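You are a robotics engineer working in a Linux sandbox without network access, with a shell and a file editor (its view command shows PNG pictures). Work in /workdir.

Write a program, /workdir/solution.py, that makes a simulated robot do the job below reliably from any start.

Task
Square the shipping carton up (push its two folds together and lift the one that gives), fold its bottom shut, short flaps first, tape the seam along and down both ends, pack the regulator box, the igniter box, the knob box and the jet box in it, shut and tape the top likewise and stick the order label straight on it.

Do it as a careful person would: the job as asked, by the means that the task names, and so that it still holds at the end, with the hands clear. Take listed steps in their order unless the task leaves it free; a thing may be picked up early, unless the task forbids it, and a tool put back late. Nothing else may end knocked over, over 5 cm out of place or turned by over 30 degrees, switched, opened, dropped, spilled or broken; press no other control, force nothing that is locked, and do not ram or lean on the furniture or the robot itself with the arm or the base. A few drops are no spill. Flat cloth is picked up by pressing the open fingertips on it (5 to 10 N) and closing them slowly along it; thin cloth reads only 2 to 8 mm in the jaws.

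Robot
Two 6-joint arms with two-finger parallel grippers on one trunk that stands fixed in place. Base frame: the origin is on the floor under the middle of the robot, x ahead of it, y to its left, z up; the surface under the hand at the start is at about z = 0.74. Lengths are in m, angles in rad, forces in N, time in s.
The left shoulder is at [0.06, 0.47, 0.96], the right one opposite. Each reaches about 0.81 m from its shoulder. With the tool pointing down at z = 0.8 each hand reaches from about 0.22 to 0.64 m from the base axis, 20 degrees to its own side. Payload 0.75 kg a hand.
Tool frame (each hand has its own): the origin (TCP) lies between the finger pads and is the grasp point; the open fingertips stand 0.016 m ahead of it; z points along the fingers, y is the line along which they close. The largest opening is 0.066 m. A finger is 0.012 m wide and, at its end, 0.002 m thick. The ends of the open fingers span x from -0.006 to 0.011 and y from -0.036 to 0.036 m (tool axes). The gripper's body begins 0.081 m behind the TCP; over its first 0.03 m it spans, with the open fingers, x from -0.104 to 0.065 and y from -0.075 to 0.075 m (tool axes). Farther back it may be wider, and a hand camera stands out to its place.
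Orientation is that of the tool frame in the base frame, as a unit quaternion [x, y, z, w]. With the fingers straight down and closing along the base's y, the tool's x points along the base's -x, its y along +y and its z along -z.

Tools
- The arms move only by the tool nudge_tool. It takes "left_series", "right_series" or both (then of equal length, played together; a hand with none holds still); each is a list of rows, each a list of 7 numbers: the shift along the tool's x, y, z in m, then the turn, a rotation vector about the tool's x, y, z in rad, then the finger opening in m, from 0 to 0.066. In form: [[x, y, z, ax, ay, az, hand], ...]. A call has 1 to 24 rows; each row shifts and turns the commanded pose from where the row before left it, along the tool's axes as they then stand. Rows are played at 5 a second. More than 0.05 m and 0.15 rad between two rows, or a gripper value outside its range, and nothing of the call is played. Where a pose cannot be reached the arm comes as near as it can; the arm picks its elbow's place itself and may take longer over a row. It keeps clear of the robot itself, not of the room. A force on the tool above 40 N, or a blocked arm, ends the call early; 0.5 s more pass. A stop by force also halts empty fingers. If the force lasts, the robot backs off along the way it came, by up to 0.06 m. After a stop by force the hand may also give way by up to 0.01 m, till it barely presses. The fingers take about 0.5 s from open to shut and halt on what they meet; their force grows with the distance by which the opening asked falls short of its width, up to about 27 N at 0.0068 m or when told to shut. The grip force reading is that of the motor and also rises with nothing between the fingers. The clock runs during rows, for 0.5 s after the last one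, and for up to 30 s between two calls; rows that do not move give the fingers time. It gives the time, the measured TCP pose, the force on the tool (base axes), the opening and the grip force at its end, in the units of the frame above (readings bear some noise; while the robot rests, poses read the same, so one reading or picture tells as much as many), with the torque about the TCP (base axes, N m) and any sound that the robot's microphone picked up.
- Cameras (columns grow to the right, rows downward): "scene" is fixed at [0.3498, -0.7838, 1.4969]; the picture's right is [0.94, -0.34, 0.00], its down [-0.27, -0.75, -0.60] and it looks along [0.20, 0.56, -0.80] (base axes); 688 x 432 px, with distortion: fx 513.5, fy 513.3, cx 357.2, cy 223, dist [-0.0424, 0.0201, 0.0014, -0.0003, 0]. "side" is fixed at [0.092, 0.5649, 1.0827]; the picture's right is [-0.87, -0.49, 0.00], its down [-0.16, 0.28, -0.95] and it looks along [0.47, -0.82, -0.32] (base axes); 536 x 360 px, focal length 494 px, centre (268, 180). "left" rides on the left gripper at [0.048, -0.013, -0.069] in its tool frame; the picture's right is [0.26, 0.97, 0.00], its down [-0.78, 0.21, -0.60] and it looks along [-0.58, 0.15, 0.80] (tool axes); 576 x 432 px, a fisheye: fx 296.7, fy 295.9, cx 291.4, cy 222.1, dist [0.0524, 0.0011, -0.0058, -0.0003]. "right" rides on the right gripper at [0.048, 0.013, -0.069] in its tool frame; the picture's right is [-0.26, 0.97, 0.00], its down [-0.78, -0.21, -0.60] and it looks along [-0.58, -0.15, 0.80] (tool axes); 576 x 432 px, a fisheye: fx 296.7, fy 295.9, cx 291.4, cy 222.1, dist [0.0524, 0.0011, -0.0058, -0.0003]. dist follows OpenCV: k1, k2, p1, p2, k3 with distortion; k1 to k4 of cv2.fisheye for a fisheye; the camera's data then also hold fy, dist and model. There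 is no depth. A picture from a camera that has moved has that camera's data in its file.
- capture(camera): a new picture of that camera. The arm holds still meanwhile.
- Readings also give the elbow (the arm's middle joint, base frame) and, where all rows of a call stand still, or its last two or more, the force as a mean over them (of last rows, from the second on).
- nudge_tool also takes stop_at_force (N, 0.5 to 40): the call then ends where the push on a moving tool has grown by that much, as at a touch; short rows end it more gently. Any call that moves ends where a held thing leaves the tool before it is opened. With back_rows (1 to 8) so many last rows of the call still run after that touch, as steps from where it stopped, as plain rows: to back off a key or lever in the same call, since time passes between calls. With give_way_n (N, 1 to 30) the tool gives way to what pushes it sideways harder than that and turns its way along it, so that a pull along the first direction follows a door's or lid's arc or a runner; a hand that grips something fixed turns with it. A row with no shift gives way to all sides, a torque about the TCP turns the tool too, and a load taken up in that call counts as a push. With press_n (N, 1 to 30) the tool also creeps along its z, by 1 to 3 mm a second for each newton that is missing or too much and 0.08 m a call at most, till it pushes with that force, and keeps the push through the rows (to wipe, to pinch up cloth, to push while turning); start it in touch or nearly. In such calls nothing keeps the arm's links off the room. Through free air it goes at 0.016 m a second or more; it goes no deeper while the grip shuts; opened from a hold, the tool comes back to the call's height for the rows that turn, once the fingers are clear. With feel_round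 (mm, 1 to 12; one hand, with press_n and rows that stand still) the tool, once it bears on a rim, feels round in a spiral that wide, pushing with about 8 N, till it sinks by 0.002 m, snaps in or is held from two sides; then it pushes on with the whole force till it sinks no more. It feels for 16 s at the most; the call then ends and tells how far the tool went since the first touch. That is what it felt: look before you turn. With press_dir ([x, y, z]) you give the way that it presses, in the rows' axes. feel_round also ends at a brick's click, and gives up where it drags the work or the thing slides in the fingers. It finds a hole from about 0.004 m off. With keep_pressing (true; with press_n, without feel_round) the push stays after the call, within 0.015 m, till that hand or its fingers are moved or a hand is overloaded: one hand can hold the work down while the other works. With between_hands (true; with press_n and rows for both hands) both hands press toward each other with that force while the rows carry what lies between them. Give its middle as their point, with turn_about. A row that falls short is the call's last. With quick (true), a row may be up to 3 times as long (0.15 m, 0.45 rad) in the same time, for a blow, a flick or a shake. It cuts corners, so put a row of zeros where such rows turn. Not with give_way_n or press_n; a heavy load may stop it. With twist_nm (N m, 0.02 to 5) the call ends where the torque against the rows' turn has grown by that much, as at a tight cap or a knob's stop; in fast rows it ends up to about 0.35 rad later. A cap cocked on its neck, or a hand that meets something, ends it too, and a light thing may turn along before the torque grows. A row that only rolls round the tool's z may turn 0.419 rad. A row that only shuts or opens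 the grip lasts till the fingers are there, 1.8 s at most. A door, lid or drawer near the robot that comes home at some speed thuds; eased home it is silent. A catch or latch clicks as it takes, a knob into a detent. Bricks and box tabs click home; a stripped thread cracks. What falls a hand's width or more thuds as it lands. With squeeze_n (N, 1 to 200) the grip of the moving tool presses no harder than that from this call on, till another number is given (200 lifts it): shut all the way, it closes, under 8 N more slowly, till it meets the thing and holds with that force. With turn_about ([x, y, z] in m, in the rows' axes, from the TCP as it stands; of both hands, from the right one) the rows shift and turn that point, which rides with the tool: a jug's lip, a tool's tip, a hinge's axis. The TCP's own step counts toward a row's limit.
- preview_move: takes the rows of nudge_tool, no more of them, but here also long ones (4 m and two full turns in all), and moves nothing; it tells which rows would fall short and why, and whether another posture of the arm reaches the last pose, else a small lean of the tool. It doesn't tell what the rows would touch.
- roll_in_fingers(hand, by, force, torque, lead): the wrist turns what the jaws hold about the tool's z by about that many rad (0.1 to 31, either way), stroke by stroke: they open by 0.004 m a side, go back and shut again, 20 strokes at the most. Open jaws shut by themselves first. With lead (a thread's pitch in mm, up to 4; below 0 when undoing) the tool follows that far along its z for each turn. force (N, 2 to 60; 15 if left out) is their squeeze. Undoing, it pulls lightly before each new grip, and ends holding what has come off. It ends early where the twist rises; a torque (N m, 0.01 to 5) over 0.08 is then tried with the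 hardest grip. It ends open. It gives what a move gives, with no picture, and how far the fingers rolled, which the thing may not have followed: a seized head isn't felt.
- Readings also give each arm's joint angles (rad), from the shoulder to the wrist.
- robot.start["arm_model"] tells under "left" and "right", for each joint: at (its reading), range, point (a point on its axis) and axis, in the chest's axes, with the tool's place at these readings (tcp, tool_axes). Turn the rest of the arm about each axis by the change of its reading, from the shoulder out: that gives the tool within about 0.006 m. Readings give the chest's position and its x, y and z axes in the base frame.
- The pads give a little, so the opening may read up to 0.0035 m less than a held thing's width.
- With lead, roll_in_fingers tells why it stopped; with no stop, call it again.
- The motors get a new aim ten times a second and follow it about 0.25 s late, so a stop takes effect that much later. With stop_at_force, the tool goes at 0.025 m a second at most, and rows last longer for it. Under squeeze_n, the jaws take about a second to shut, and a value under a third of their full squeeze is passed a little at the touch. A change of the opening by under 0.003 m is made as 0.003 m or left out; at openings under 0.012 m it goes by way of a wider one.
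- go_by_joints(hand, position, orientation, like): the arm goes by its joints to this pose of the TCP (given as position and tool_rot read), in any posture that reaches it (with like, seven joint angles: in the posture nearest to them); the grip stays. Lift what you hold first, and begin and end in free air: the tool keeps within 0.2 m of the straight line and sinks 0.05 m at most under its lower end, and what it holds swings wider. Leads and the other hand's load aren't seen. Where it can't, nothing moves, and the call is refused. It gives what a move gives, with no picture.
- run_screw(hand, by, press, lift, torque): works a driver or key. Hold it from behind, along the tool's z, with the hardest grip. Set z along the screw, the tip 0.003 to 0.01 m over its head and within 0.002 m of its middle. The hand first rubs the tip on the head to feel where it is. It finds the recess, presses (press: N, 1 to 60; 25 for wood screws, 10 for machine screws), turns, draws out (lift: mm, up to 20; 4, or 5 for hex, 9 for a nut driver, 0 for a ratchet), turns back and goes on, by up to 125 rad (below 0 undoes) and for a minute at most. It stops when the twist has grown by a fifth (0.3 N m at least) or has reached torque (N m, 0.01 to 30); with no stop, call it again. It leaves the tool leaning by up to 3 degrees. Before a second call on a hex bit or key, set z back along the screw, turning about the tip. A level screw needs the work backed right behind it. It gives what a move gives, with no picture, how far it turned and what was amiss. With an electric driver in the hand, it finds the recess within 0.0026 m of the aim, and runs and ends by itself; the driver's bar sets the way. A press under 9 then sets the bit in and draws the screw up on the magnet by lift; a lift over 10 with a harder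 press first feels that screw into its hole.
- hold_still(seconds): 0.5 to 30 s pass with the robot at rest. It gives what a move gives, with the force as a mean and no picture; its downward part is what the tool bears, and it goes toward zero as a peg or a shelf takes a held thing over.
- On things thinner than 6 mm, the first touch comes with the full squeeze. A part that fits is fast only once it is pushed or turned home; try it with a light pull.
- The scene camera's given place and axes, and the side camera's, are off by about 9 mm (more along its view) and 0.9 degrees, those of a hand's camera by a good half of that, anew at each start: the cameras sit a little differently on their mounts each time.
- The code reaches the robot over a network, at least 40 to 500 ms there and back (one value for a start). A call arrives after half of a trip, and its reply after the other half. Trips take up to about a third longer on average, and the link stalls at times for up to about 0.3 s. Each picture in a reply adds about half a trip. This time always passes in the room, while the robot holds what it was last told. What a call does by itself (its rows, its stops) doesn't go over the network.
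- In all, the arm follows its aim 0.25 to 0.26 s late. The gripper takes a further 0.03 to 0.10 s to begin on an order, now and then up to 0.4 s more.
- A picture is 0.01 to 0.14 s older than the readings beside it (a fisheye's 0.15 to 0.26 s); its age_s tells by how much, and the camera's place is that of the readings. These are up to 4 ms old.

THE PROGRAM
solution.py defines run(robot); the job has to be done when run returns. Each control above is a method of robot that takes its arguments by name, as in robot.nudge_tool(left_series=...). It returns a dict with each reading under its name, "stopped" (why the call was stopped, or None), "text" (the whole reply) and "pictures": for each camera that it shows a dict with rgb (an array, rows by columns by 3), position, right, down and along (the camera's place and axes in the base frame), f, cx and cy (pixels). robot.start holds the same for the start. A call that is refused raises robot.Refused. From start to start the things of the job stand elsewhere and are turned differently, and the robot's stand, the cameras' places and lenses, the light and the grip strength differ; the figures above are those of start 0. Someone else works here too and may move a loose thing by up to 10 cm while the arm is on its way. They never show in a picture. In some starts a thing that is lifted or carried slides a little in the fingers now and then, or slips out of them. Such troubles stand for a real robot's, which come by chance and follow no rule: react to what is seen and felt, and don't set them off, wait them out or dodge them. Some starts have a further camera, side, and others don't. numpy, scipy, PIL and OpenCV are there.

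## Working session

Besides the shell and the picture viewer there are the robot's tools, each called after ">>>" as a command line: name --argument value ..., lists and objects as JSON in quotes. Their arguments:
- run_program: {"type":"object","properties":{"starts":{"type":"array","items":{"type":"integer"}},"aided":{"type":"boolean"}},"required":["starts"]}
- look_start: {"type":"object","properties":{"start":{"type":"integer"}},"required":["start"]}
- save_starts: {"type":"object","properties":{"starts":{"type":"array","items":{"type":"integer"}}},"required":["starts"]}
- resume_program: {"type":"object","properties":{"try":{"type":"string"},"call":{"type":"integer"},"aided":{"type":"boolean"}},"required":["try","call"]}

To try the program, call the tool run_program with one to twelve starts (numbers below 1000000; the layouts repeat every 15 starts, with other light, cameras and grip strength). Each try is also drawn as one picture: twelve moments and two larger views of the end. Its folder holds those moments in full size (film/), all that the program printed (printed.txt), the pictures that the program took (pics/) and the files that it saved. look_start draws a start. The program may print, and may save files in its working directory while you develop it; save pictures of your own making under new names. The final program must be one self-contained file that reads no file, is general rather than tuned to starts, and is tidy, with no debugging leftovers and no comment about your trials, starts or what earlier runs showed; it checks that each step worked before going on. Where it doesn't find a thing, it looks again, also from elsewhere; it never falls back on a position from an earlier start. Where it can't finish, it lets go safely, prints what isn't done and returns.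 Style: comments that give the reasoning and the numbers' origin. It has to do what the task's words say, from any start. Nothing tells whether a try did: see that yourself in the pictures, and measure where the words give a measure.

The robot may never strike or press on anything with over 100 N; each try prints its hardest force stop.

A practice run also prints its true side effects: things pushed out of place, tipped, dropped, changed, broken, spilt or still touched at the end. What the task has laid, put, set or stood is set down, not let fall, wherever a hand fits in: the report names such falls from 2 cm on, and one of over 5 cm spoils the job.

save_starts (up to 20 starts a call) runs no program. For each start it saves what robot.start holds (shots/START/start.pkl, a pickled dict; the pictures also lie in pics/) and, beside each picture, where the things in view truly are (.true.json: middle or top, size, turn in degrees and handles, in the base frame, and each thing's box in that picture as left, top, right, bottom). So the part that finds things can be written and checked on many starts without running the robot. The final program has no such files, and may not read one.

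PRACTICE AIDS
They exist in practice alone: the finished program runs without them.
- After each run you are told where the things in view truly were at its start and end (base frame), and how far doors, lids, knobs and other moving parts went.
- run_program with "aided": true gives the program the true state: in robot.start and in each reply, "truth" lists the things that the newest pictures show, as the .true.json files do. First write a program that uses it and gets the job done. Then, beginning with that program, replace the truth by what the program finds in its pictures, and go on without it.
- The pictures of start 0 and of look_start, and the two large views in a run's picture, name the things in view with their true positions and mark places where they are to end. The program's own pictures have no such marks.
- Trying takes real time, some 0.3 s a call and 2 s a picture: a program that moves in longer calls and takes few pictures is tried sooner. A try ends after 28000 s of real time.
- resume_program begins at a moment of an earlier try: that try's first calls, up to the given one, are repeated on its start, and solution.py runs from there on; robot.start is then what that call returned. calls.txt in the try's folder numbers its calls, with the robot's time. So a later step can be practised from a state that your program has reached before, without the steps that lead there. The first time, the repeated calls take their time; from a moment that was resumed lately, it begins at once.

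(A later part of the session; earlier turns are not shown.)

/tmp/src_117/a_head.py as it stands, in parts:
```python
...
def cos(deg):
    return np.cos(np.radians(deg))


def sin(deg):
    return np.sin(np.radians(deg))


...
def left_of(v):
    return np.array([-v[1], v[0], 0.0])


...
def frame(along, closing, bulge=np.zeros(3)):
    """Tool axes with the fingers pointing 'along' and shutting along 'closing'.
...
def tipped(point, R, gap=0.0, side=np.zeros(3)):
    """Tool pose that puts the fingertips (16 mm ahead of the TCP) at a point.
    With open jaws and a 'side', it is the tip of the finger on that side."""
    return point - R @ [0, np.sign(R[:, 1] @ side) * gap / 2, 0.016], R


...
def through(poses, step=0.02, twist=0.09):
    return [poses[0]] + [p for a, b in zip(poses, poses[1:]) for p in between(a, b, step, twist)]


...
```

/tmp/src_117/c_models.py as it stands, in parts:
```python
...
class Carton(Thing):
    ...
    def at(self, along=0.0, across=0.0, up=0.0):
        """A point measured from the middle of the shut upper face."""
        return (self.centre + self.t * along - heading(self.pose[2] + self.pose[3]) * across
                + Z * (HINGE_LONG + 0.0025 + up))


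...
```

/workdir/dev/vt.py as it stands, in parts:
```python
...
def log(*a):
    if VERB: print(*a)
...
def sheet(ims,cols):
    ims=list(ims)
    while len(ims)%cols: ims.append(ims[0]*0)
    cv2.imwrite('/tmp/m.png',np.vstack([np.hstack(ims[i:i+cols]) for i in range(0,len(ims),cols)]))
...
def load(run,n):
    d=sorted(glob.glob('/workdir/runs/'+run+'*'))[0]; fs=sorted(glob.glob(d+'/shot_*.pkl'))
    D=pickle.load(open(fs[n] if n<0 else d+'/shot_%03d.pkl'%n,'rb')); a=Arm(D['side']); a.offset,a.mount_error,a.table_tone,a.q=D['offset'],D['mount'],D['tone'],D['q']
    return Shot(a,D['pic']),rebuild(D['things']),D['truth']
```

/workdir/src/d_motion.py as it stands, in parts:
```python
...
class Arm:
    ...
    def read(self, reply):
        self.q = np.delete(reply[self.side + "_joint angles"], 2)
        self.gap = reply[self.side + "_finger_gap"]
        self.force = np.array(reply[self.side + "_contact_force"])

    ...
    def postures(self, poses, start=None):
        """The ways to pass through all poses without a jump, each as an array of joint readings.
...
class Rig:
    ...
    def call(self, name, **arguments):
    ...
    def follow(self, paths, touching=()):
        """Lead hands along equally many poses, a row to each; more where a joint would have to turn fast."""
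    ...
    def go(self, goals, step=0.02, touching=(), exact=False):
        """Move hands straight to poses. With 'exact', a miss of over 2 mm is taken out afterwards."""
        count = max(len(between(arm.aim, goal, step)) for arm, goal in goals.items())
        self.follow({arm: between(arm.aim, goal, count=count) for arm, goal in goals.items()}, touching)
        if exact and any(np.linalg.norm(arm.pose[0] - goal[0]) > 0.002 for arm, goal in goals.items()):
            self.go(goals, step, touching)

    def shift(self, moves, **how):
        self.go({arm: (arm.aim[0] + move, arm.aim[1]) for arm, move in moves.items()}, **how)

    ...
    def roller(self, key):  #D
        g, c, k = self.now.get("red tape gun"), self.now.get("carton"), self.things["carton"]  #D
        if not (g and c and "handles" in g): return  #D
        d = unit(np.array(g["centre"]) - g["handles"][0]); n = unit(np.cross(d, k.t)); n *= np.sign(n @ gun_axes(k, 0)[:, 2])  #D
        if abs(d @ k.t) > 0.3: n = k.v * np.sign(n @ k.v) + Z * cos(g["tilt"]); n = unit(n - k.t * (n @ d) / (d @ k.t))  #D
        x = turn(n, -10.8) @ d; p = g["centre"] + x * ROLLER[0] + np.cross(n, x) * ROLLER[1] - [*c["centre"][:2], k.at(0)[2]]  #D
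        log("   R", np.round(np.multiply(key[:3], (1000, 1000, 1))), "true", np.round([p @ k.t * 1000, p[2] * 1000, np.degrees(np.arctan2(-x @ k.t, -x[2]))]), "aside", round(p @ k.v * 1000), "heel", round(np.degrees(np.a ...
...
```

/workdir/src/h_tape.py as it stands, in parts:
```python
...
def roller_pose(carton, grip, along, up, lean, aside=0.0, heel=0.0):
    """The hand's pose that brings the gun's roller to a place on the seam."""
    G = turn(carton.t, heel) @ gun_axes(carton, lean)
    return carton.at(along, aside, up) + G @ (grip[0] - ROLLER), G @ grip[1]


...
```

>>> resume_program --try "135_start1058" --call 180 --aided true

```text
start 1058: the program ran to its end; ended at 1203 s after 332 calls; force stops 0; side effects: none; picture: runs/137_start1058/film.png
truly, at the start (base frame, m): shipping carton middle [0.439, -0.166, 0.742], turned -84.0 degrees; regulator box middle [0.401, 0.112, 0.759], turned -75.0 degrees; shipping carton inside top [0.395, -0.171, 0.828], turned -84.0 degrees; igniter box middle [0.501, 0.209, 0.755], turned 177.0 degrees; knob box middle [0.501, 0.091, 0.759], turned -97.0 degrees; jet box middle [0.434, 0.291, 0.753], turned -87.0 degrees; order label middle [0.668, 0.168, 0.815], turned -108.0 degrees; shipping carton left bottom flap middle [0.346, -0.14, 0.749], turned to 0.0 degrees (shut 90.0, open 0.0); shipping carton front bottom flap middle [0.346, -0.176, 0.742], turned to 0.0 degrees (shut 90.0, open 0.0); shipping carton left wall middle [0.436, -0.132, 0.749], turned to 2.0 degrees (shut 90.0, open 0.0); shipping carton left top flap middle [0.525, -0.123, 0.749], turned to 0.0 degrees (shut 90.0, open 0.0); shipping carton back bottom flap middle [0.363, -0.345, 0.752], turned to 0.0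 degrees (shut 90.0, open 0.0); shipping carton front top flap middle [0.532, -0.157, 0.742], turned to 0.0 degrees (shut 90.0, open 0.0); shipping carton back wall middle [0.456, -0.336, 0.752], turned to 178.0 degrees (shut 90.0, open 0.0); shipping carton right bottom flap middle [0.37, -0.379, 0.745], turned to -0.0 degrees (shut 90.0, open 0.0); shipping carton right wall middle [0.459, -0.371, 0.745], turned to 2.0 degrees (shut 90.0, open 0.0)
truly, at the end (base frame, m): shipping carton middle [0.345, -0.16, 0.876], turned -37.0 degrees; regulator box middle [0.408, 0.165, 0.759], turned -90.0 degrees; shipping carton inside top [0.397, -0.091, 0.921], turned -37.0 degrees; igniter box middle [0.501, 0.209, 0.755], turned 177.0 degrees; knob box middle [0.528, 0.119, 0.759], turned -60.0 degrees; jet box middle [0.434, 0.291, 0.753], turned -87.0 degrees; order label middle [0.668, 0.168, 0.815], turned -108.0 degrees; rack post middle [0.539, 0.493, 0.806], turned -90.0 degrees; brass thumb nut middle [0.354, 0.493, 0.761], turned -90.0 degrees; rack post middle [0.539, 0.443, 0.806], turned -90.0 degrees; brass thumb nut middle [0.41, 0.493, 0.761], turned -90.0 degrees; brass thumb nut middle [0.466, 0.493, 0.761], turned -90.0 degrees
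truly, parts that move: shipping carton left bottom flap turns from 90 (shut) to 0 (open) degrees: 0 at the start, 0 to 90.1 on the way, 90 at the end; shipping carton front bottom flap turns from 90 (shut) to 0 (open) degrees: 0 at the start, -1.4 to 90.3 on the way, 90.1 at the end; shipping carton left wall turns from 90 (shut) to 0 (open) degrees: 2 at the start, 2 to 89.2 on the way, 87.7 at the end; shipping carton left top flap turns from 90 (shut) to 0 (open) degrees: 0 at the start, 0 to 0 on the way, 0 at the end; shipping carton back bottom flap turns from 90 (shut) to 0 (open) degrees: 0 at the start, 0 to 90.3 on the way, 90.3 at the end; shipping carton front top flap turns from 90 (shut) to 0 (open) degrees: 0 at the start, -3.2 to 1.8 on the way, 0.3 at the end; shipping carton back wall turns from 90 (shut) to 0 (open) degrees: 178 at the start, 90.8 to 178 on the way, 92.3 at the end; shipping carton right bottom flap turns from 90 (shut) to 0 (open) degrees: -0 at the start, -0 to 90 on the way, 90 at the end
Mishap in 'shut and tape the bottom': a hand cannot follow its path
again: shut and tape the bottom
again: shut and tape the bottom
again: shut and tape the bottom
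again: shut and tape the bottom
Gave up: it did not work in 4 attempts. Not done: shut and tape the bottom; turn the carton over; place it for packing; open its top wide; pack the regulator box; pack the igniter box; pack the knob box; pack the jet box; place it for taping again; fold the short top flaps; shut and tape the top; stick the label on; put the tape gun back
```

>>> resume_program --try "135_start1059" --call 210 --aided true

```text
start 1059: the program ran to its end; ended at 1282 s after 345 calls; force stops 0; side effects: none; picture: runs/138_start1059/film.png
truly, at the start (base frame, m): shipping carton middle [0.454, -0.134, 0.742], turned -90.0 degrees; regulator box middle [0.346, 0.039, 0.759], turned -180.0 degrees; shipping carton inside top [0.409, -0.134, 0.828], turned -90.0 degrees; igniter box middle [0.525, 0.033, 0.755], turned -83.0 degrees; knob box middle [0.381, 0.23, 0.759], turned 145.0 degrees; jet box middle [0.473, 0.181, 0.753], turned -9.0 degrees; order label middle [0.574, 0.142, 0.815], turned -90.0 degrees; shipping carton left bottom flap middle [0.364, -0.098, 0.749], turned to 0.0 degrees (shut 90.0, open 0.0); shipping carton front bottom flap middle [0.36, -0.134, 0.742], turned to 0.0 degrees (shut 90.0, open 0.0); shipping carton left wall middle [0.454, -0.098, 0.749], turned to 2.0 degrees (shut 90.0, open 0.0); shipping carton back bottom flap middle [0.36, -0.303, 0.752], turned to 0.0 degrees (shut 90.0, open 0.0); shipping carton left top flap middle [0.544, -0.098, 0.749], turned to 0.0 degrees (shut 90.0, open 0.0); shipping carton back wall middle [0.454, -0.303, 0.752], turned to 178.0 degrees (shut 90.0, open 0.0); shipping carton front top flap middle [0.548, -0.134, 0.742], turned to 0.0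 degrees (shut 90.0, open 0.0); shipping carton right bottom flap middle [0.364, -0.339, 0.745], turned to -0.0 degrees (shut 90.0, open 0.0); shipping carton right wall middle [0.454, -0.339, 0.745], turned to 2.0 degrees (shut 90.0, open 0.0)
truly, at the end (base frame, m): shipping carton middle [0.345, -0.161, 0.876], turned -37.0 degrees; regulator box middle [0.315, 0.184, 0.759], turned -120.0 degrees; shipping carton inside top [0.398, -0.092, 0.921], turned -37.0 degrees; igniter box middle [0.523, 0.246, 0.755], turned -90.0 degrees; knob box middle [0.381, 0.23, 0.759], turned 145.0 degrees; jet box middle [0.466, 0.172, 0.753], turned -60.0 degrees; order label middle [0.574, 0.142, 0.815], turned -90.0 degrees; rack post middle [0.489, 0.493, 0.806], turned -90.0 degrees; rack post middle [0.489, 0.443, 0.806], turned -90.0 degrees; brass thumb nut middle [0.304, 0.493, 0.761], turned -90.0 degrees; short burner tube middle [0.39, 0.564, 0.749], turned -89.0 degrees
truly, parts that move: shipping carton left bottom flap turns from 90 (shut) to 0 (open) degrees: 0 at the start, 0 to 158.5 on the way, 90.1 at the end; shipping carton front bottom flap turns from 90 (shut) to 0 (open) degrees: 0 at the start, -1.5 to 90.3 on the way, 89.9 at the end; shipping carton left wall turns from 90 (shut) to 0 (open) degrees: 2 at the start, 2 to 135 on the way, 87.7 at the end; shipping carton back bottom flap turns from 90 (shut) to 0 (open) degrees: 0 at the start, -1.5 to 90.3 on the way, 90.3 at the end; shipping carton left top flap turns from 90 (shut) to 0 (open) degrees: 0 at the start, 0 to 0 on the way, 0 at the end; shipping carton back wall turns from 90 (shut) to 0 (open) degrees: 178 at the start, 45 to 178 on the way, 92.3 at the end; shipping carton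 front top flap turns from 90 (shut) to 0 (open) degrees: 0 at the start, -3.1 to 1.5 on the way, 1 at the end; shipping carton right bottom flap turns from 90 (shut) to 0 (open) degrees: -0 at the start, -0 to 155.1 on the way, 90 at the end
again: shut and tape the bottom
again: shut and tape the bottom
again: shut and tape the bottom
again: shut and tape the bottom
Gave up: it did not work in 4 attempts. Not done: shut and tape the bottom; turn the carton over; place it for packing; open its top wide; pack the regulator box; pack the igniter box; pack the knob box; pack the jet box; place it for taping again; fold the short top flaps; shut and tape the top; stick the label on; put the tape gun back
```

```bash
cd /workdir; for r in 137 138; do RUN=$r dev/lg " R \[(1[015][0-9]|9[0-9]|8[0-9]) -|roller|stroke|taped" 150 | sed 's/cyaw [^g]*g/g/'; done
```

```text
 roller 38 6 seam -4 tilt 11.8 0.81 52 0.25
 roller -6 -8 seam -4 tilt 1.4 0.96 47 0.25
 roller -2 3 seam -4 tilt 0.4 0.97 48 0.23
taped [0.12 0 0] False
 roller 27 1 seam -4 tilt 9.3 0.87 49 0.26
 roller -4 4 seam -4 tilt 0.4 0.96 48 0.26
 R [112 -3 18] true [100 11 19] aside 88 heel -1 axis up 1 axis t 0 g 21.9 rip, rip
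 R [150 -8 58] true [144 -12 57] aside 88 heel -1 axis up -1 axis t 1 g 21.9 rip
 R [112 -6 58] true [133 -31 49] aside 88 heel -1 axis up -3 axis t 3 g 23.8
 R [112 -16 58] true [132 -38 48] aside 87 heel -1 axis up -3 axis t 3 g 23.8
 R [112 -33 58] true [132 -55 48] aside 90 heel -1 axis up -3 axis t 3 g 23.8
stroke rip | rip rip, rip, rip rip, rip rip, rip rip | | | 0.112 0.0002
taped [1 0 1] False
 roller 30 -3 seam 0 tilt 10.7 0.86 49 0.07
 roller 1 2 seam 0 tilt 0.0 0.97 47 0.07
 R [112 -3 18] true [104 12 19] aside 92 heel -1 axis up 1 axis t 0 g 21.9 rip, rip, rip
 R [150 -8 58] true [151 -6 57] aside 92 heel 0 axis up -1 axis t 1 g 21.9
 R [112 -6 58] true [134 -24 50] aside 90 heel -1 axis up -2 axis t 2 g 23.2
 R [106 -6 58] true [133 -26 49] aside 92 heel 0 axis up -2 axis t 2 g 23.8
 R [106 -16 58] true [133 -34 48] aside 94 heel 0 axis up -3 axis t 2 g 23.8
 R [106 -33 58] true [133 -52 48] aside 92 heel -1 axis up -3 axis t 3 g 23.8 snap, rip
stroke rip | rip rip, rip, rip rip, rip rip, rip, rip | | snap, rip | 0.106 0.0
taped [1 0 1] True
 roller 35 -2 seam 0 tilt 11.8 0.86 50 0.06
 roller -2 -5 seam 0 tilt -0.7 0.97 47 0.06
 R [112 -3 18] true [107 12 18] aside 90 heel -1 axis up 1 axis t 0 g 21.9 rip, rip, rip
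 R [150 -8 58] true [155 -9 57] aside 91 heel 0 axis up -1 axis t 1 g 21.9
 R [112 -6 58] true [132 -23 52] aside 90 heel -1 axis up -2 axis t 2 g 22.9
 R [106 -6 58] true [132 -27 50] aside 90 heel -1 axis up -2 axis t 2 g 23.6
 R [106 -16 58] true [132 -35 49] aside 89 heel -1 axis up -2 axis t 2 g 23.6
 R [106 -33 58] true [133 -53 49] aside 89 heel -1 axis up -2 axis t 3 g 23.6
stroke rip | rip rip, rip, rip rip, rip rip, rip, rip | | | 0.106 0.0003
taped [1 0 1] False
 roller 22 -2 seam -1 tilt 7.5 0.9 48 0.25
 roller -3 0 seam -1 tilt -0.7 0.96 47 0.24
 R [112 -3 18] true [108 11 20] aside 88 heel 0 axis up 0 axis t 0 g 21.8 rip, rip, rip
 R [150 -8 58] true [154 -12 58] aside 84 heel 1 axis up 0 axis t -1 g 21.8
 R [112 -6 58] true [134 -21 54] aside 83 heel 1 axis up -1 axis t 0 g 22.7
 R [106 -6 58] true [134 -27 51] aside 82 heel -1 axis up -2 axis t 2 g 23.1
 R [100 -6 58] true [136 -33 48] aside 81 heel -1 axis up -2 axis t 2 g 23.9
 R [100 -16 58] true [134 -39 49] aside 82 heel -1 axis up -3 axis t 3 g 23.9
 R [100 -33 58] true [133 -57 48] aside 83 heel -1 axis up -3 axis t 3 g 23.9 rip, rip
stroke rip | rip rip, rip, rip rip, rip rip, rip, rip | | rip, rip | 0.1 0.0007
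taped [1 1 1] True
 roller 19 -2 seam 0 tilt 6.1 0.91 48 0.07
 roller 2 1 seam 0 tilt 0.4 0.97 48 0.08
 R [112 -3 18] true [104 11 21] aside 89 heel -1 axis up 1 axis t -1 g 21.8 rip, rip, rip
 R [150 -8 58] true [154 -13 58] aside 89 heel 0 axis up -1 axis t 0 g 21.8
 R [112 -6 58] true [132 -21 54] aside 85 heel -1 axis up -1 axis t 1 g 22.7
 R [106 -6 58] true [133 -27 51] aside 84 heel -1 axis up -2 axis t 2 g 23.3
 R [100 -6 58] true [133 -30 49] aside 85 heel -1 axis up -2 axis t 2 g 23.9
 R [100 -16 58] true [133 -39 49] aside 84 heel -1 axis up -2 axis t 3 g 23.9 rip
 R [100 -33 58] true [134 -57 48] aside 86 heel -1 axis up -3 axis t 4 g 23.9 rip
stroke rip | rip rip, rip, rip rip, rip rip, rip, rip | rip | rip | 0.1 0.0003
taped [1 1 1] True
 roller 24 -2 seam 0 tilt 8.2 0.89 48 0.08
 roller 0 1 seam 0 tilt 0.0 0.97 47 0.08
 R [112 -3 18] true [98 12 23] aside 93 heel 0 axis up 1 axis t -1 g 22.1 rip, rip, rip
 R [150 -8 58] true [153 -15 59] aside 90 heel 0 axis up 0 axis t 0 g 21.8 rip
 R [112 -6 58] true [132 -26 54] aside 91 heel 0 axis up -1 axis t 0 g 22.7
 R [106 -6 58] true [132 -30 52] aside 88 heel -1 axis up -2 axis t 2 g 23.3
 R [100 -6 58] true [132 -35 50] aside 87 heel -1 axis up -2 axis t 3 g 23.9
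 R [100 -16 58] true [131 -42 50] aside 91 heel 0 axis up -3 axis t 2 g 23.9 rip
 R [100 -33 58] true [132 -59 49] aside 90 heel -1 axis up -3 axis t 3 g 23.9
stroke rip | rip, rip, rip rip, rip rip, rip, rip rip | rip | | 0.1 0.0007
taped [1 1 1] True
 roller 23 -4 seam 0 tilt 7.5 0.91 48 0.0
 roller 0 -3 seam 0 tilt 0.0 0.96 47 0.01
 R [112 -3 18] true [108 12 21] aside 88 heel -1 axis up 1 axis t -1 g 21.8 rip, rip, rip
 R [150 -8 58] true [159 -11 58] aside 85 heel 0 axis up 0 axis t 0 g 21.8
 R [112 -6 58] true [134 -17 55] aside 86 heel 0 axis up -1 axis t 0 g 22.3
 R [106 -6 58] true [135 -23 52] aside 82 heel -1 axis up -1 axis t 2 g 22.9
 R [100 -6 58] true [133 -27 50] aside 81 heel -1 axis up -1 axis t 2 g 23.5
 R [100 -16 58] true [133 -36 50] aside 82 heel -1 axis up -1 axis t 2 g 23.7
 R [100 -33 58] true [134 -55 50] aside 83 heel -1 axis up -1 axis t 2 g 23.7
stroke rip, rip | rip rip, rip rip, rip rip, rip, rip | | | 0.1 0.0007
taped [1 1 1] False
```

```bash
cd /workdir; RUN=137 dev/lg "shot|taped|stroke" 150 | sed -n 1,40p; cat dev/vt.py; ls runs/137_start1058/pics | head -50 | tr '\n' ' '
```

```text
shot 35 right [0.15 0.5 0.9 0.8 2.12 -0.13]
shot 36 right [-0.36 0.6 0.93 0.16 1.74 -0.11]
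shot 37 right [-0.44 0.49 1.6 0.7 0.7 1.91]
shot 38 left [1.11 0.63 1.16 -0.37 0.75 0.65]
shot 39 left [1.11 0.63 1.16 -0.37 0.75 0.65]
shot 40 left [1.11 0.63 1.16 -0.37 0.75 0.65]
shot 41 left [0.83 0.15 1.36 0.25 1.35 -0.21]
shot 42 right [0.35 -0.14 1.75 0.5 1.47 -0.52]
shot 43 left [1.33 0.12 1.71 -0.57 1 0.67]
shot 44 right [0.22 0.82 0.66 0.85 1.92 -0.36]
taped [0.12 0 0] False
shot 45 left [0.85 0.13 1.37 0.27 1.35 -0.2]
shot 46 right [0.35 -0.19 1.79 0.52 1.47 -0.53]
shot 47 right [0.16 0.53 0.88 0.81 2.14 -0.12]
shot 48 right [-0.36 0.61 0.91 0.16 1.75 -0.13]
shot 49 right [-0.42 0.51 1.56 0.67 0.72 1.92]
shot 50 left [1.12 0.62 1.18 -0.4 0.77 0.71]
shot 51 left [1.12 0.62 1.18 -0.4 0.77 0.71]
stroke rip | rip rip, rip, rip rip, rip rip, rip rip | | | 0.112 0.0002
shot 52 left [0.83 0.13 1.38 0.26 1.36 -0.21]
shot 53 right [0.39 -0.17 1.78 0.48 1.44 -0.52]
shot 54 left [1.42 0.23 1.57 -0.63 1.12 0.71]
shot 55 right [0.2 0.72 0.86 0.82 1.9 -0.39]
taped [1 0 1] False
shot 56 right [0.15 0.35 1.13 0.74 2 -0.29]
shot 57 right [-0.36 0.6 0.91 0.16 1.75 -0.12]
shot 58 right [-0.41 0.5 1.58 0.68 0.71 1.92]
shot 59 left [1.13 0.63 1.16 -0.41 0.79 0.74]
shot 60 left [1.13 0.63 1.16 -0.41 0.79 0.74]
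stroke rip | rip rip, rip, rip rip, rip rip, rip, rip | | snap, rip | 0.106 0.0
shot 61 left [0.84 0.15 1.36 0.26 1.36 -0.2]
shot 62 right [0.36 -0.16 1.78 0.49 1.46 -0.52]
shot 63 left [1.4 0.23 1.57 -0.62 1.1 0.7]
shot 64 right [0.2 0.73 0.85 0.82 1.89 -0.39]
taped [1 0 1] True
shot 65 right [0.14 0.36 1.13 0.74 2.01 -0.28]
shot 66 right [-0.36 0.6 0.9 0.16 1.76 -0.12]
shot 67 right [-0.4 0.52 1.55 0.68 0.71 1.94]
shot 68 left [1.12 0.65 1.13 -0.4 0.78 0.72]
shot 69 left [1.12 0.65 1.13 -0.4 0.78 0.72]
"""offline helpers"""
import sys,json,os,glob
for f in sorted(glob.glob('/workdir/src/[a-y]_*.py')): exec(compile(open(f).read(),f,'exec'))
def log(*a):
    if VERB: print(*a)
VERB=False
def shot(arm,q,pic): arm.q=np.array(q); return Shot(arm,pic)
def draw(s,things,sc=0.48):
    im=np.clip(s.rgb[...,::-1],0,255).astype(np.uint8).copy()
    for t in things:
        i,px,nr=s.outline(t)
        if len(i)<8: continue
        off,cl=s.edges(t,px,nr,3)
        for a,g in zip(px,(cl>0.2)&(np.abs(off)<2)): cv2.circle(im,tuple(a.round().astype(int)),1,(0,255,0) if g else (255,0,255),-1)
    return cv2.resize(im,None,fx=sc,fy=sc,interpolation=cv2.INTER_AREA)
def sheet(ims,cols):
    ims=list(ims)
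    while len(ims)%cols: ims.append(ims[0]*0)
    cv2.imwrite('/tmp/m.png',np.vstack([np.hstack(ims[i:i+cols]) for i in range(0,len(ims),cols)]))
def true_pose(T,t):
    k={'label':'order label','tape gun':'red tape gun'}.get(t.name,t.name); v=T[k]; yaw=v['yaw']+(90 if 'box' in k or 'label' in k else 0)
    return np.array([*v['centre'][:2],yaw])
def err(T,t):
    e=t.pose[:3]-true_pose(T,t); e[2]=wrap(e[2],90 if t.name=='knob box' else 180); return (e*[1000,1000,1]).round(1)
class Replay:
    """gives a run's stored shots in turn"""
    def __init__(s,run):
        s.files=sorted(glob.glob(f'/workdir/runs/{run}/shot_*.pkl')); s.things={}; s.left,s.right=s.arms=Arm('left'),Arm('right'); s.T={}; s.shots=[]
    def rest(s,*a): pass
    def view(s,arm,*a):
        d=pickle.load(open(s.files.pop(0),'rb')); s.T.update(d['truth']); s.shots.append(shot(arm,d['q'],d['pic'])); return s.shots[-1]
def load(run,n):
    d=sorted(glob.glob('/workdir/runs/'+run+'*'))[0]; fs=sorted(glob.glob(d+'/shot_*.pkl'))
    D=pickle.load(open(fs[n] if n<0 else d+'/shot_%03d.pkl'%n,'rb')); a=Arm(D['side']); a.offset,a.mount_error,a.table_tone,a.q=D['offset'],D['mount'],D['tone'],D['q']
    return Shot(a,D['pic']),rebuild(D['things']),D['truth']
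235_right.json 235_right.png 239_right.json 239_right.png 243_right.json 243_right.png 257_left.json 257_left.png 261_left.json 261_left.png 265_left.json 265_left.png 290_left.json 290_left.png 294_right.json 294_right.png 297_left.json 297_left.png 300_right.json 300_right.png 312_left.json 312_left.png 315_right.json 315_right.png 328_right.json 328_right.png 332_right.json 332_right.png 335_right.json 335_right.png 350_left.json 350_left.png 353_left.json 353_left.png 390_left.json 390_left.png 394_right.json 394_right.png 397_left.json 397_left.png 401_right.json 401_right.png 407_right.json 407_right.png 411_right.json 411_right.png 414_right.json 414_right.png 429_left.json 429_left.png 
```

```bash
cd /workdir; python3 - <<'E'
exec(open('/workdir/dev/vt.py').read())
ims=[]
for run,n in (('137',54),('137',63),('138',None)):
    if n is None:
        import re
        L=open(glob.glob('runs/138*')[0]+'/log.txt').read().split('\n'); k=[i for i,l in enumerate(L) if l.startswith('taped')][0]
        n=int([l for l in L[:k] if l.startswith('shot')][-2].split()[1])
    s,th,T=load(run,n); im=np.clip(s.rgb[...,::-1],0,255).astype(np.uint8)
    ims.append(im[:300,100:480])
sheet(ims,3)
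E
```

```text
(no output)
```

View /tmp/m.png

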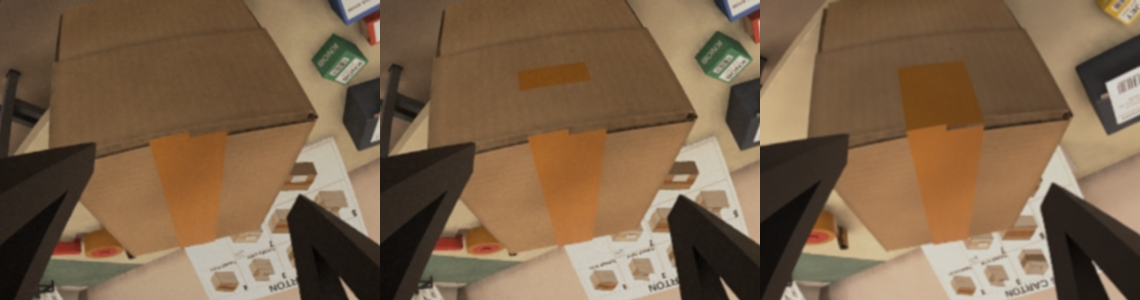

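```bash
cd /workdir; cat > /tmp/near.py <<'E'
ATTEMPTS = 1  #D
def run_tape(rig, grip):  #D
    carton, (left, right) = rig.things["carton"], rig.arms
    def roll(*keys, step=0.006):
        rig.heard, poses = "", [roller_pose(carton, grip, *key) for key in keys]
        rig.follow({right: through([right.aim] + poses, step, 0.05)}, [right])
        rig.roller(keys[-1])
        return rig.heard
    def steady(across, up):
        away = carton.t * cos(63) + carton.v * sin(63)
        return tipped(carton.at(0, across, up), frame(-Z - away, left_of(away), Z))
    log("grip force", rig.call("hold_still", seconds=0.5)["right_gripper_force"])
    roll((-0.15, 0.03, -22), step=0.012)
    rig.go({right: roller_pose(carton, grip, -0.15, -0.038, -26)}, 0.012, exact=True)
    for along in (-0.104, -0.094, -0.084):
        sag = 0.8 * (along + 0.127)
        if "rip" in roll((along, sag - 0.048, -26)):
            break
    far = roll((along + 0.003, sag - 0.006, -26))
    give = -0.004, 2.5
    top = roll((-0.142, 0, -24), (-0.136, 0.022, -18), (-0.107, 0.022, -10), (-0.107, -0.003, -8, *give))
    top += roll((-0.05, -0.003, 2, *give))
    rig.shift({left: Z * 0.065})
    left.grip = 0
    rig.go({left: steady(0.062, 0.02)}, exact=True)
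    rig.go({left: steady(0.062, -0.026)}, 0.006, [left])
    top += roll((0.02, -0.003, 8, *give))
    top += roll((0.112, -0.003, 18, *give))
    top += roll((0.12, 0.022, 22), (0.146, 0.016, 42), (0.15, -0.008, 58))
    rig.go({left: steady(0.012, -0.028)}, 0.01, [left])
    for lean, depth in VARIANTS:
        log("VARIANT", lean, depth)
        if not right.postures([roller_pose(carton, grip, 0.15, -0.008, lean)]): log("unreachable"); continue
        roll((0.15, -0.008, lean))
        for along in np.arange(0.118, depth - 0.001, -0.006):
            roll((along, -0.006, lean), step=0.004)
        up = 0.6 * (0.106 - depth)
        roll((along, up - 0.016, lean))
        roll((along, up - 0.033, lean))
        roll((0.15, -0.04, lean))
    return True
VARIANTS = [(58, 0.106), (66, 0.106), (72, 0.106), (58, 0.088), (66, 0.088), (48, 0.106), (58, 0.106)]
E
dev/cfg "('135_start1058 135_start1059 135_start1047 135_start1036',5)" 6 /tmp/near.py
```

```text
(no output)
```

>>> resume_program --try "135_start1058" --call 180 --aided true

```text
start 1058: the program ran to its end; ended at 723 s after 145 calls; force stops 0; side effects: none; picture: runs/139_start1058/film.png
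truly, at the start (base frame, m): shipping carton middle [0.439, -0.166, 0.742], turned -84.0 degrees; regulator box middle [0.401, 0.112, 0.759], turned -75.0 degrees; shipping carton inside top [0.395, -0.171, 0.828], turned -84.0 degrees; igniter box middle [0.501, 0.209, 0.755], turned 177.0 degrees; knob box middle [0.501, 0.091, 0.759], turned -97.0 degrees; jet box middle [0.434, 0.291, 0.753], turned -87.0 degrees; order label middle [0.668, 0.168, 0.815], turned -108.0 degrees; shipping carton left bottom flap middle [0.346, -0.14, 0.749], turned to 0.0 degrees (shut 90.0, open 0.0); shipping carton front bottom flap middle [0.346, -0.176, 0.742], turned to 0.0 degrees (shut 90.0, open 0.0); shipping carton left wall middle [0.436, -0.132, 0.749], turned to 2.0 degrees (shut 90.0, open 0.0); shipping carton left top flap middle [0.525, -0.123, 0.749], turned to 0.0 degrees (shut 90.0, open 0.0); shipping carton back bottom flap middle [0.363, -0.345, 0.752], turned to 0.0 degrees (shut 90.0, open 0.0); shipping carton front top flap middle [0.532, -0.157, 0.742], turned to 0.0 degrees (shut 90.0, open 0.0); shipping carton back wall middle [0.456, -0.336, 0.752], turned to 178.0 degrees (shut 90.0, open 0.0); shipping carton right bottom flap middle [0.37, -0.379, 0.745], turned to -0.0 degrees (shut 90.0, open 0.0); shipping carton right wall middle [0.459, -0.371, 0.745], turned to 2.0 degrees (shut 90.0, open 0.0)
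truly, at the end (base frame, m): shipping carton middle [0.346, -0.159, 0.876], turned -37.0 degrees; regulator box middle [0.408, 0.165, 0.759], turned -90.0 degrees; shipping carton inside top [0.398, -0.089, 0.921], turned -37.0 degrees; igniter box middle [0.501, 0.209, 0.755], turned 177.0 degrees; knob box middle [0.528, 0.119, 0.759], turned -60.0 degrees; jet box middle [0.434, 0.291, 0.753], turned -87.0 degrees; order label middle [0.668, 0.168, 0.815], turned -108.0 degrees; rack post middle [0.539, 0.493, 0.806], turned -90.0 degrees; brass thumb nut middle [0.354, 0.493, 0.761], turned -90.0 degrees; brass thumb nut middle [0.41, 0.493, 0.761], turned -90.0 degrees; rack post middle [0.539, 0.443, 0.806], turned -90.0 degrees; brass thumb nut middle [0.466, 0.493, 0.761], turned -90.0 degrees
truly, parts that move: shipping carton left bottom flap turns from 90 (shut) to 0 (open) degrees: 0 at the start, 0 to 90.1 on the way, 90.1 at the end; shipping carton front bottom flap turns from 90 (shut) to 0 (open) degrees: 0 at the start, -1.4 to 90.3 on the way, 89.9 at the end; shipping carton left wall turns from 90 (shut) to 0 (open) degrees: 2 at the start, 2 to 89.2 on the way, 87.7 at the end; shipping carton left top flap turns from 90 (shut) to 0 (open) degrees: 0 at the start, 0 to 0 on the way, 0 at the end; shipping carton back bottom flap turns from 90 (shut) to 0 (open) degrees: 0 at the start, 0 to 90.3 on the way, 90.3 at the end; shipping carton front top flap turns from 90 (shut) to 0 (open) degrees: 0 at the start, -0.6 to 0.8 on the way, 0.6 at the end; shipping carton back wall turns from 90 (shut) to 0 (open) degrees: 178 at the start, 90.8 to 178 on the way, 92.3 at the end; shipping carton right bottom flap turns from 90 (shut) to 0 (open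) degrees: -0 at the start, -0 to 90 on the way, 90 at the end
again: shut and tape the bottom
Gave up: it did not work in 1 attempts. Not done: shut and tape the bottom; turn the carton over; place it for packing; open its top wide; pack the regulator box; pack the igniter box; pack the knob box; pack the jet box; place it for taping again; fold the short top flaps; shut and tape the top; stick the label on; put the tape gun back
```

```bash
cd /workdir; dev/lg " R \[(1[0-9][0-9]|9[0-9]|8[0-9]) -|roller|VARI|unreach|grip force|MISH|taped" 150 | sed 's/cyaw [^g]*g/g/'
```

```text
 roller 29 7 seam -4 tilt 9.3 0.85 51 0.26
 roller -5 -4 seam -4 tilt 0.7 0.96 47 0.27
grip force 19.5
 R [112 -3 18] true [106 12 18] aside 91 heel -1 axis up 1 axis t 0 g 21.9 rip, rip, rip
 R [150 -8 58] true [152 -9 57] aside 90 heel 0 axis up -1 axis t 1 g 21.9
VARIANT 58 0.106
 R [150 -8 58] true [155 -10 56] aside 90 heel 0 axis up -1 axis t 1 g 21.9
 R [118 -6 58] true [133 -18 53] aside 91 heel 0 axis up -1 axis t 1 g 22.5
 R [112 -6 58] true [134 -25 50] aside 91 heel 0 axis up -2 axis t 1 g 23.2
 R [106 -6 58] true [132 -27 49] aside 89 heel -1 axis up -2 axis t 2 g 23.7
 R [106 -16 58] true [132 -33 49] aside 92 heel 0 axis up -3 axis t 2 g 23.7
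 R [106 -33 58] true [133 -51 48] aside 90 heel -1 axis up -3 axis t 3 g 23.8 snap, rip
 R [150 -40 58] true [167 -56 50] aside 90 heel -1 axis up -2 axis t 2 g 23.8
VARIANT 66 0.106
 R [150 -8 66] true [165 -27 58] aside 89 heel -1 axis up -2 axis t 2 g 23.8
 R [118 -6 66] true [133 -26 58] aside 90 heel -1 axis up -2 axis t 2 g 23.8
 R [112 -6 66] true [134 -29 57] aside 89 heel -1 axis up -2 axis t 2 g 23.7
 R [106 -6 66] true [133 -30 56] aside 90 heel -1 axis up -3 axis t 2 g 23.8 rip
 R [106 -16 66] true [132 -38 56] aside 90 heel -1 axis up -4 axis t 3 g 24.1
 R [106 -33 66] true [132 -55 56] aside 89 heel -1 axis up -4 axis t 3 g 24.1 rip
 R [150 -40 66] true [166 -60 57] aside 88 heel -2 axis up -3 axis t 4 g 24.1
VARIANT 72 0.106
 R [150 -8 72] true [165 -31 63] aside 89 heel -3 axis up -4 axis t 4 g 24.1
 R [118 -6 72] true [133 -33 63] aside 89 heel -2 axis up -4 axis t 4 g 24.1
 R [112 -6 72] true [131 -32 63] aside 89 heel -2 axis up -4 axis t 3 g 24.1
 R [106 -6 72] true [133 -34 61] aside 89 heel -1 axis up -4 axis t 3 g 24.1 rip
 R [106 -16 72] true [131 -40 62] aside 91 heel -1 axis up -5 axis t 3 g 24.1 rip
 R [106 -33 72] true [131 -57 62] aside 91 heel -1 axis up -5 axis t 3 g 24.3
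 R [150 -40 72] true [162 -62 63] aside 88 heel -3 axis up -4 axis t 4 g 24.3
VARIANT 58 0.088
 R [150 -8 58] true [167 -31 49] aside 88 heel -3 axis up -3 axis t 5 g 24.3
 R [118 -6 58] true [138 -29 49] aside 88 heel -3 axis up -3 axis t 5 g 24.1
 R [112 -6 58] true [133 -28 49] aside 88 heel -3 axis up -3 axis t 5 g 24.1
 R [106 -6 58] true [133 -29 48] aside 88 heel -2 axis up -3 axis t 4 g 24.1
 R [100 -6 58] true [133 -30 47] aside 90 heel -1 axis up -4 axis t 4 g 24.1 rip
 R [94 -6 58] true [133 -33 46] aside 87 heel -3 axis up -5 axis t 7 g 25.0
 R [88 -6 58] true [134 -37 44] aside 88 heel -3 axis up -6 axis t 8 g 25.6 snap
 R [88 -5 58] true [134 -36 43] aside 88 heel -4 axis up -7 axis t 10 g 26.0
 R [88 -22 58] true [135 -47 44] aside 87 heel -4 axis up -7 axis t 10 g 26.1
 R [150 -40 58] true [183 -65 45] aside 87 heel -5 axis up -6 axis t 11 g 26.0
VARIANT 66 0.088
 R [150 -8 66] true [178 -36 54] aside 88 heel -5 axis up -8 axis t 9 g 26.0
 R [118 -6 66] true [145 -38 54] aside 87 heel -6 axis up -7 axis t 9 g 26.0
 R [112 -6 66] true [139 -37 54] aside 87 heel -5 axis up -7 axis t 9 g 25.8
 R [106 -6 66] true [136 -40 53] aside 87 heel -5 axis up -7 axis t 9 g 25.8
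 R [100 -6 66] true [135 -39 53] aside 88 heel -5 axis up -8 axis t 9 g 25.8
 R [94 -6 66] true [136 -41 52] aside 87 heel -5 axis up -8 axis t 9 g 25.8 rip
 R [88 -6 66] true [135 -42 51] aside 87 heel -4 axis up -8 axis t 9 g 26.0 rip
 R [88 -5 66] true [135 -42 51] aside 88 heel -4 axis up -9 axis t 9 g 26.0
 R [88 -22 66] true [136 -55 51] aside 90 heel -4 axis up -9 axis t 9 g 26.2
 R [150 -40 66] true [180 -70 53] aside 87 heel -6 axis up -8 axis t 11 g 26.2
VARIANT 48 0.106
 R [150 -8 48] true [177 -29 39] aside 93 heel -1 axis up -4 axis t 5 g 24.6
 R [118 -6 48] true [146 -25 38] aside 94 heel -1 axis up -5 axis t 6 g 24.6
 R [112 -6 48] true [139 -26 39] aside 93 heel -2 axis up -5 axis t 7 g 24.6
 R [106 -6 48] true [134 -26 38] aside 93 heel -1 axis up -5 axis t 6 g 24.6
 R [106 -16 48] true [136 -34 38] aside 93 heel -1 axis up -5 axis t 6 g 24.4
 R [106 -33 48] true [136 -49 38] aside 93 heel -1 axis up -5 axis t 6 g 24.6
 R [150 -40 48] true [177 -56 38] aside 94 heel -1 axis up -5 axis t 6 g 24.4
VARIANT 58 0.106
 R [150 -8 58] true [175 -29 48] aside 93 heel -1 axis up -5 axis t 4 g 24.4
 R [118 -6 58] true [141 -29 49] aside 95 heel -1 axis up -5 axis t 4 g 24.4
 R [112 -6 58] true [136 -29 49] aside 95 heel -1 axis up -5 axis t 4 g 24.4
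 R [106 -6 58] true [134 -30 48] aside 94 heel -1 axis up -6 axis t 5 g 24.4
 R [106 -16 58] true [134 -35 48] aside 94 heel -1 axis up -6 axis t 5 g 24.4
 R [106 -33 58] true [133 -52 48] aside 95 heel -1 axis up -6 axis t 4 g 24.4
 R [150 -40 58] true [175 -60 48] aside 95 heel -1 axis up -6 axis t 5 g 24.4
taped [1 0.64 1] True
```

```bash
cd /workdir; cat > dev/press.py <<'E'
import sys,glob,re
for d in sorted(sum([glob.glob('/workdir/runs/'+a+'*') for a in sys.argv[1:]],[])):
    L=[re.sub(r' +',' ',l.strip()).replace('[ ','[').replace(' ]',']').replace('. ',' ').replace('.]',']').replace('-0 ','0 ').replace('-0]','0]') for l in open(d+'/log.txt')]
    out=[];last=None
    for l in L:
        m=re.match(r'\d+ r \[.*?\] miss \[(\S+) (\S+) (\S+)\]',l)
        if m: last=[float(x) for x in m.groups()]
        m=re.match(r'R \[(\S+) (\S+) (\S+)\] true \[(\S+) (\S+) (\S+)\].* g ([\d.]+)(.*)',l)
        if m:
            k=[float(x) for x in m.groups()[:6]]; s=m[8].count('rip')*'r'+m[8].count('snap')*'S'
            if k[:2]==[-150,30]: print(' '.join(out)); out=[d[14:],f'h{k[4]-30:+.0f}']
            elif k[2]==-26: out.append(f'W{last[0]*.8-last[1]*.6:.0f}{s}')
            elif -10<k[2]<20 and k[0]<130: out.append(f'T{last[2]:.0f}{s}')
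            elif k[2]>=58 and k[0]<130: out.append(f'N{-last[0]*.8+last[1]*.6:.0f}@{k[4]:.0f}/{k[5]:.0f}{s}')
        if l.startswith('taped'): out.append(l)
    print(' '.join(out))
E
python3 dev/press.py 135 136 137 138
```

```text
135_start1036 h-2 W12r W12r T10r T15rr T14rr T13rrr N13@-20/53r N12@-25/50r N15@-29/48 N13@-38/48 N11@-54/48r taped [1 1 1] True

135_start1047 h-1 W11r W11r T11r T15rrr T16rr T13rr N12@-31/51 N13@-34/49r N14@-38/48 N14@-46/47r N13@-64/46 taped [1 1 1] True

135_start1058 h+4 W12r W12r T8r T10rrr T10rr T11rrr N9@-24/50 N6@-32/49 N6@-48/49 taped [1 0 1] False
135_start1058 h+3 W11r W8r T12r T13rrr T15rr T11rrr N10@-23/50 N11@-26/48 N10@-34/47 N10@-53/47 taped [1 0 1] False
135_start1058 h+4 W13r W13r T15r T15 T15S T12rrr N8@-27/49 N6@-35/49 N6@-51/49 taped [1 0 1] False
135_start1058 h+9 W9r W7r T7r T10rS taped [1 0 1] False
135_start1058 h+10 W12r W8r T8r T10r T10rr T9rr N9@-19/51 N11@-23/49 N9@-30/49 N9@-48/49 taped [1 0 1] False
135_start1058 h+1 W13r W12r T10rr T12rr T13rr T11rrr N9@-27/50 N8@-34/50 N7@-52/49 taped [1 0 1] False
135_start1058 h+3 W13r W11r T10r T12rr T12rr T11rr N10@-24/50 N12@-28/48 N10@-35/48r N10@-52/49r taped [1 1 1] True

135_start1059 h+2 W10r W10r T11r T13rrr T17rr T14rrr N11@-24/54 N11@-30/51 N13@-34/49 N12@-43/50rS N11@-60/49 taped [1 0 1] False
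135_start1059 h+3 W12r W9r T10r T13rrr T15rr T13rrr N11@-20/54 N11@-24/52 N12@-29/50 N12@-38/50 N11@-56/49 taped [1 0 1] False
135_start1059 h-1 W13r W12r T7r T14rrr T16rr T12rrr N9@-27/53 N9@-32/51 N11@-35/50r N12@-44/50r N11@-61/49 taped [1 1 1] True

136_start1058 h+0 W11r W12r T8r T11rr T12rr T10rrr N11@-25/50 N13@-27/49r N12@-35/49 N11@-50/48r taped [1 1 1] True
taped [0.12 0 0] False
137_start1058 h-5 W15r W13r T12r T16rrr T18rr T15rr N11@-31/49 N9@-38/48 N8@-55/48 taped [1 0 1] False
137_start1058 h+2 W14r W11r T10r T12rrr T12rr T11rrr N11@-24/50 N12@-26/49 N11@-34/48 N11@-52/48rS taped [1 0 1] True
137_start1058 h+13 W12r W11r T10r T10rrr T9rr T7rrr N8@-23/52 N10@-27/50 N9@-35/49 N7@-53/49 taped [1 0 1] False

138_start1059 h+2 W10r W11r T7r T12rrr T16rr T14rrr N10@-21/54 N10@-27/51 N12@-33/48 N10@-39/49 N10@-57/48rr taped [1 1 1] True
138_start1059 h+3 W11r W11r T12r T15rrr T17rr T15rrr N9@-21/54 N10@-27/51 N12@-30/49 N12@-39/49r N11@-57/48r taped [1 1 1] True
138_start1059 h+3 W12r W11r T11 T14rrr T16rr T13rrr N10@-26/54 N11@-30/52 N12@-35/50 N12@-42/50r N11@-59/49 taped [1 1 1] True
138_start1059 h+7 W11r W9rr T9r T11rr T13rr T12rrr N10@-17/55 N11@-23/52 N12@-27/50 N9@-36/50 N10@-55/50 taped [1 1 1] False
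```

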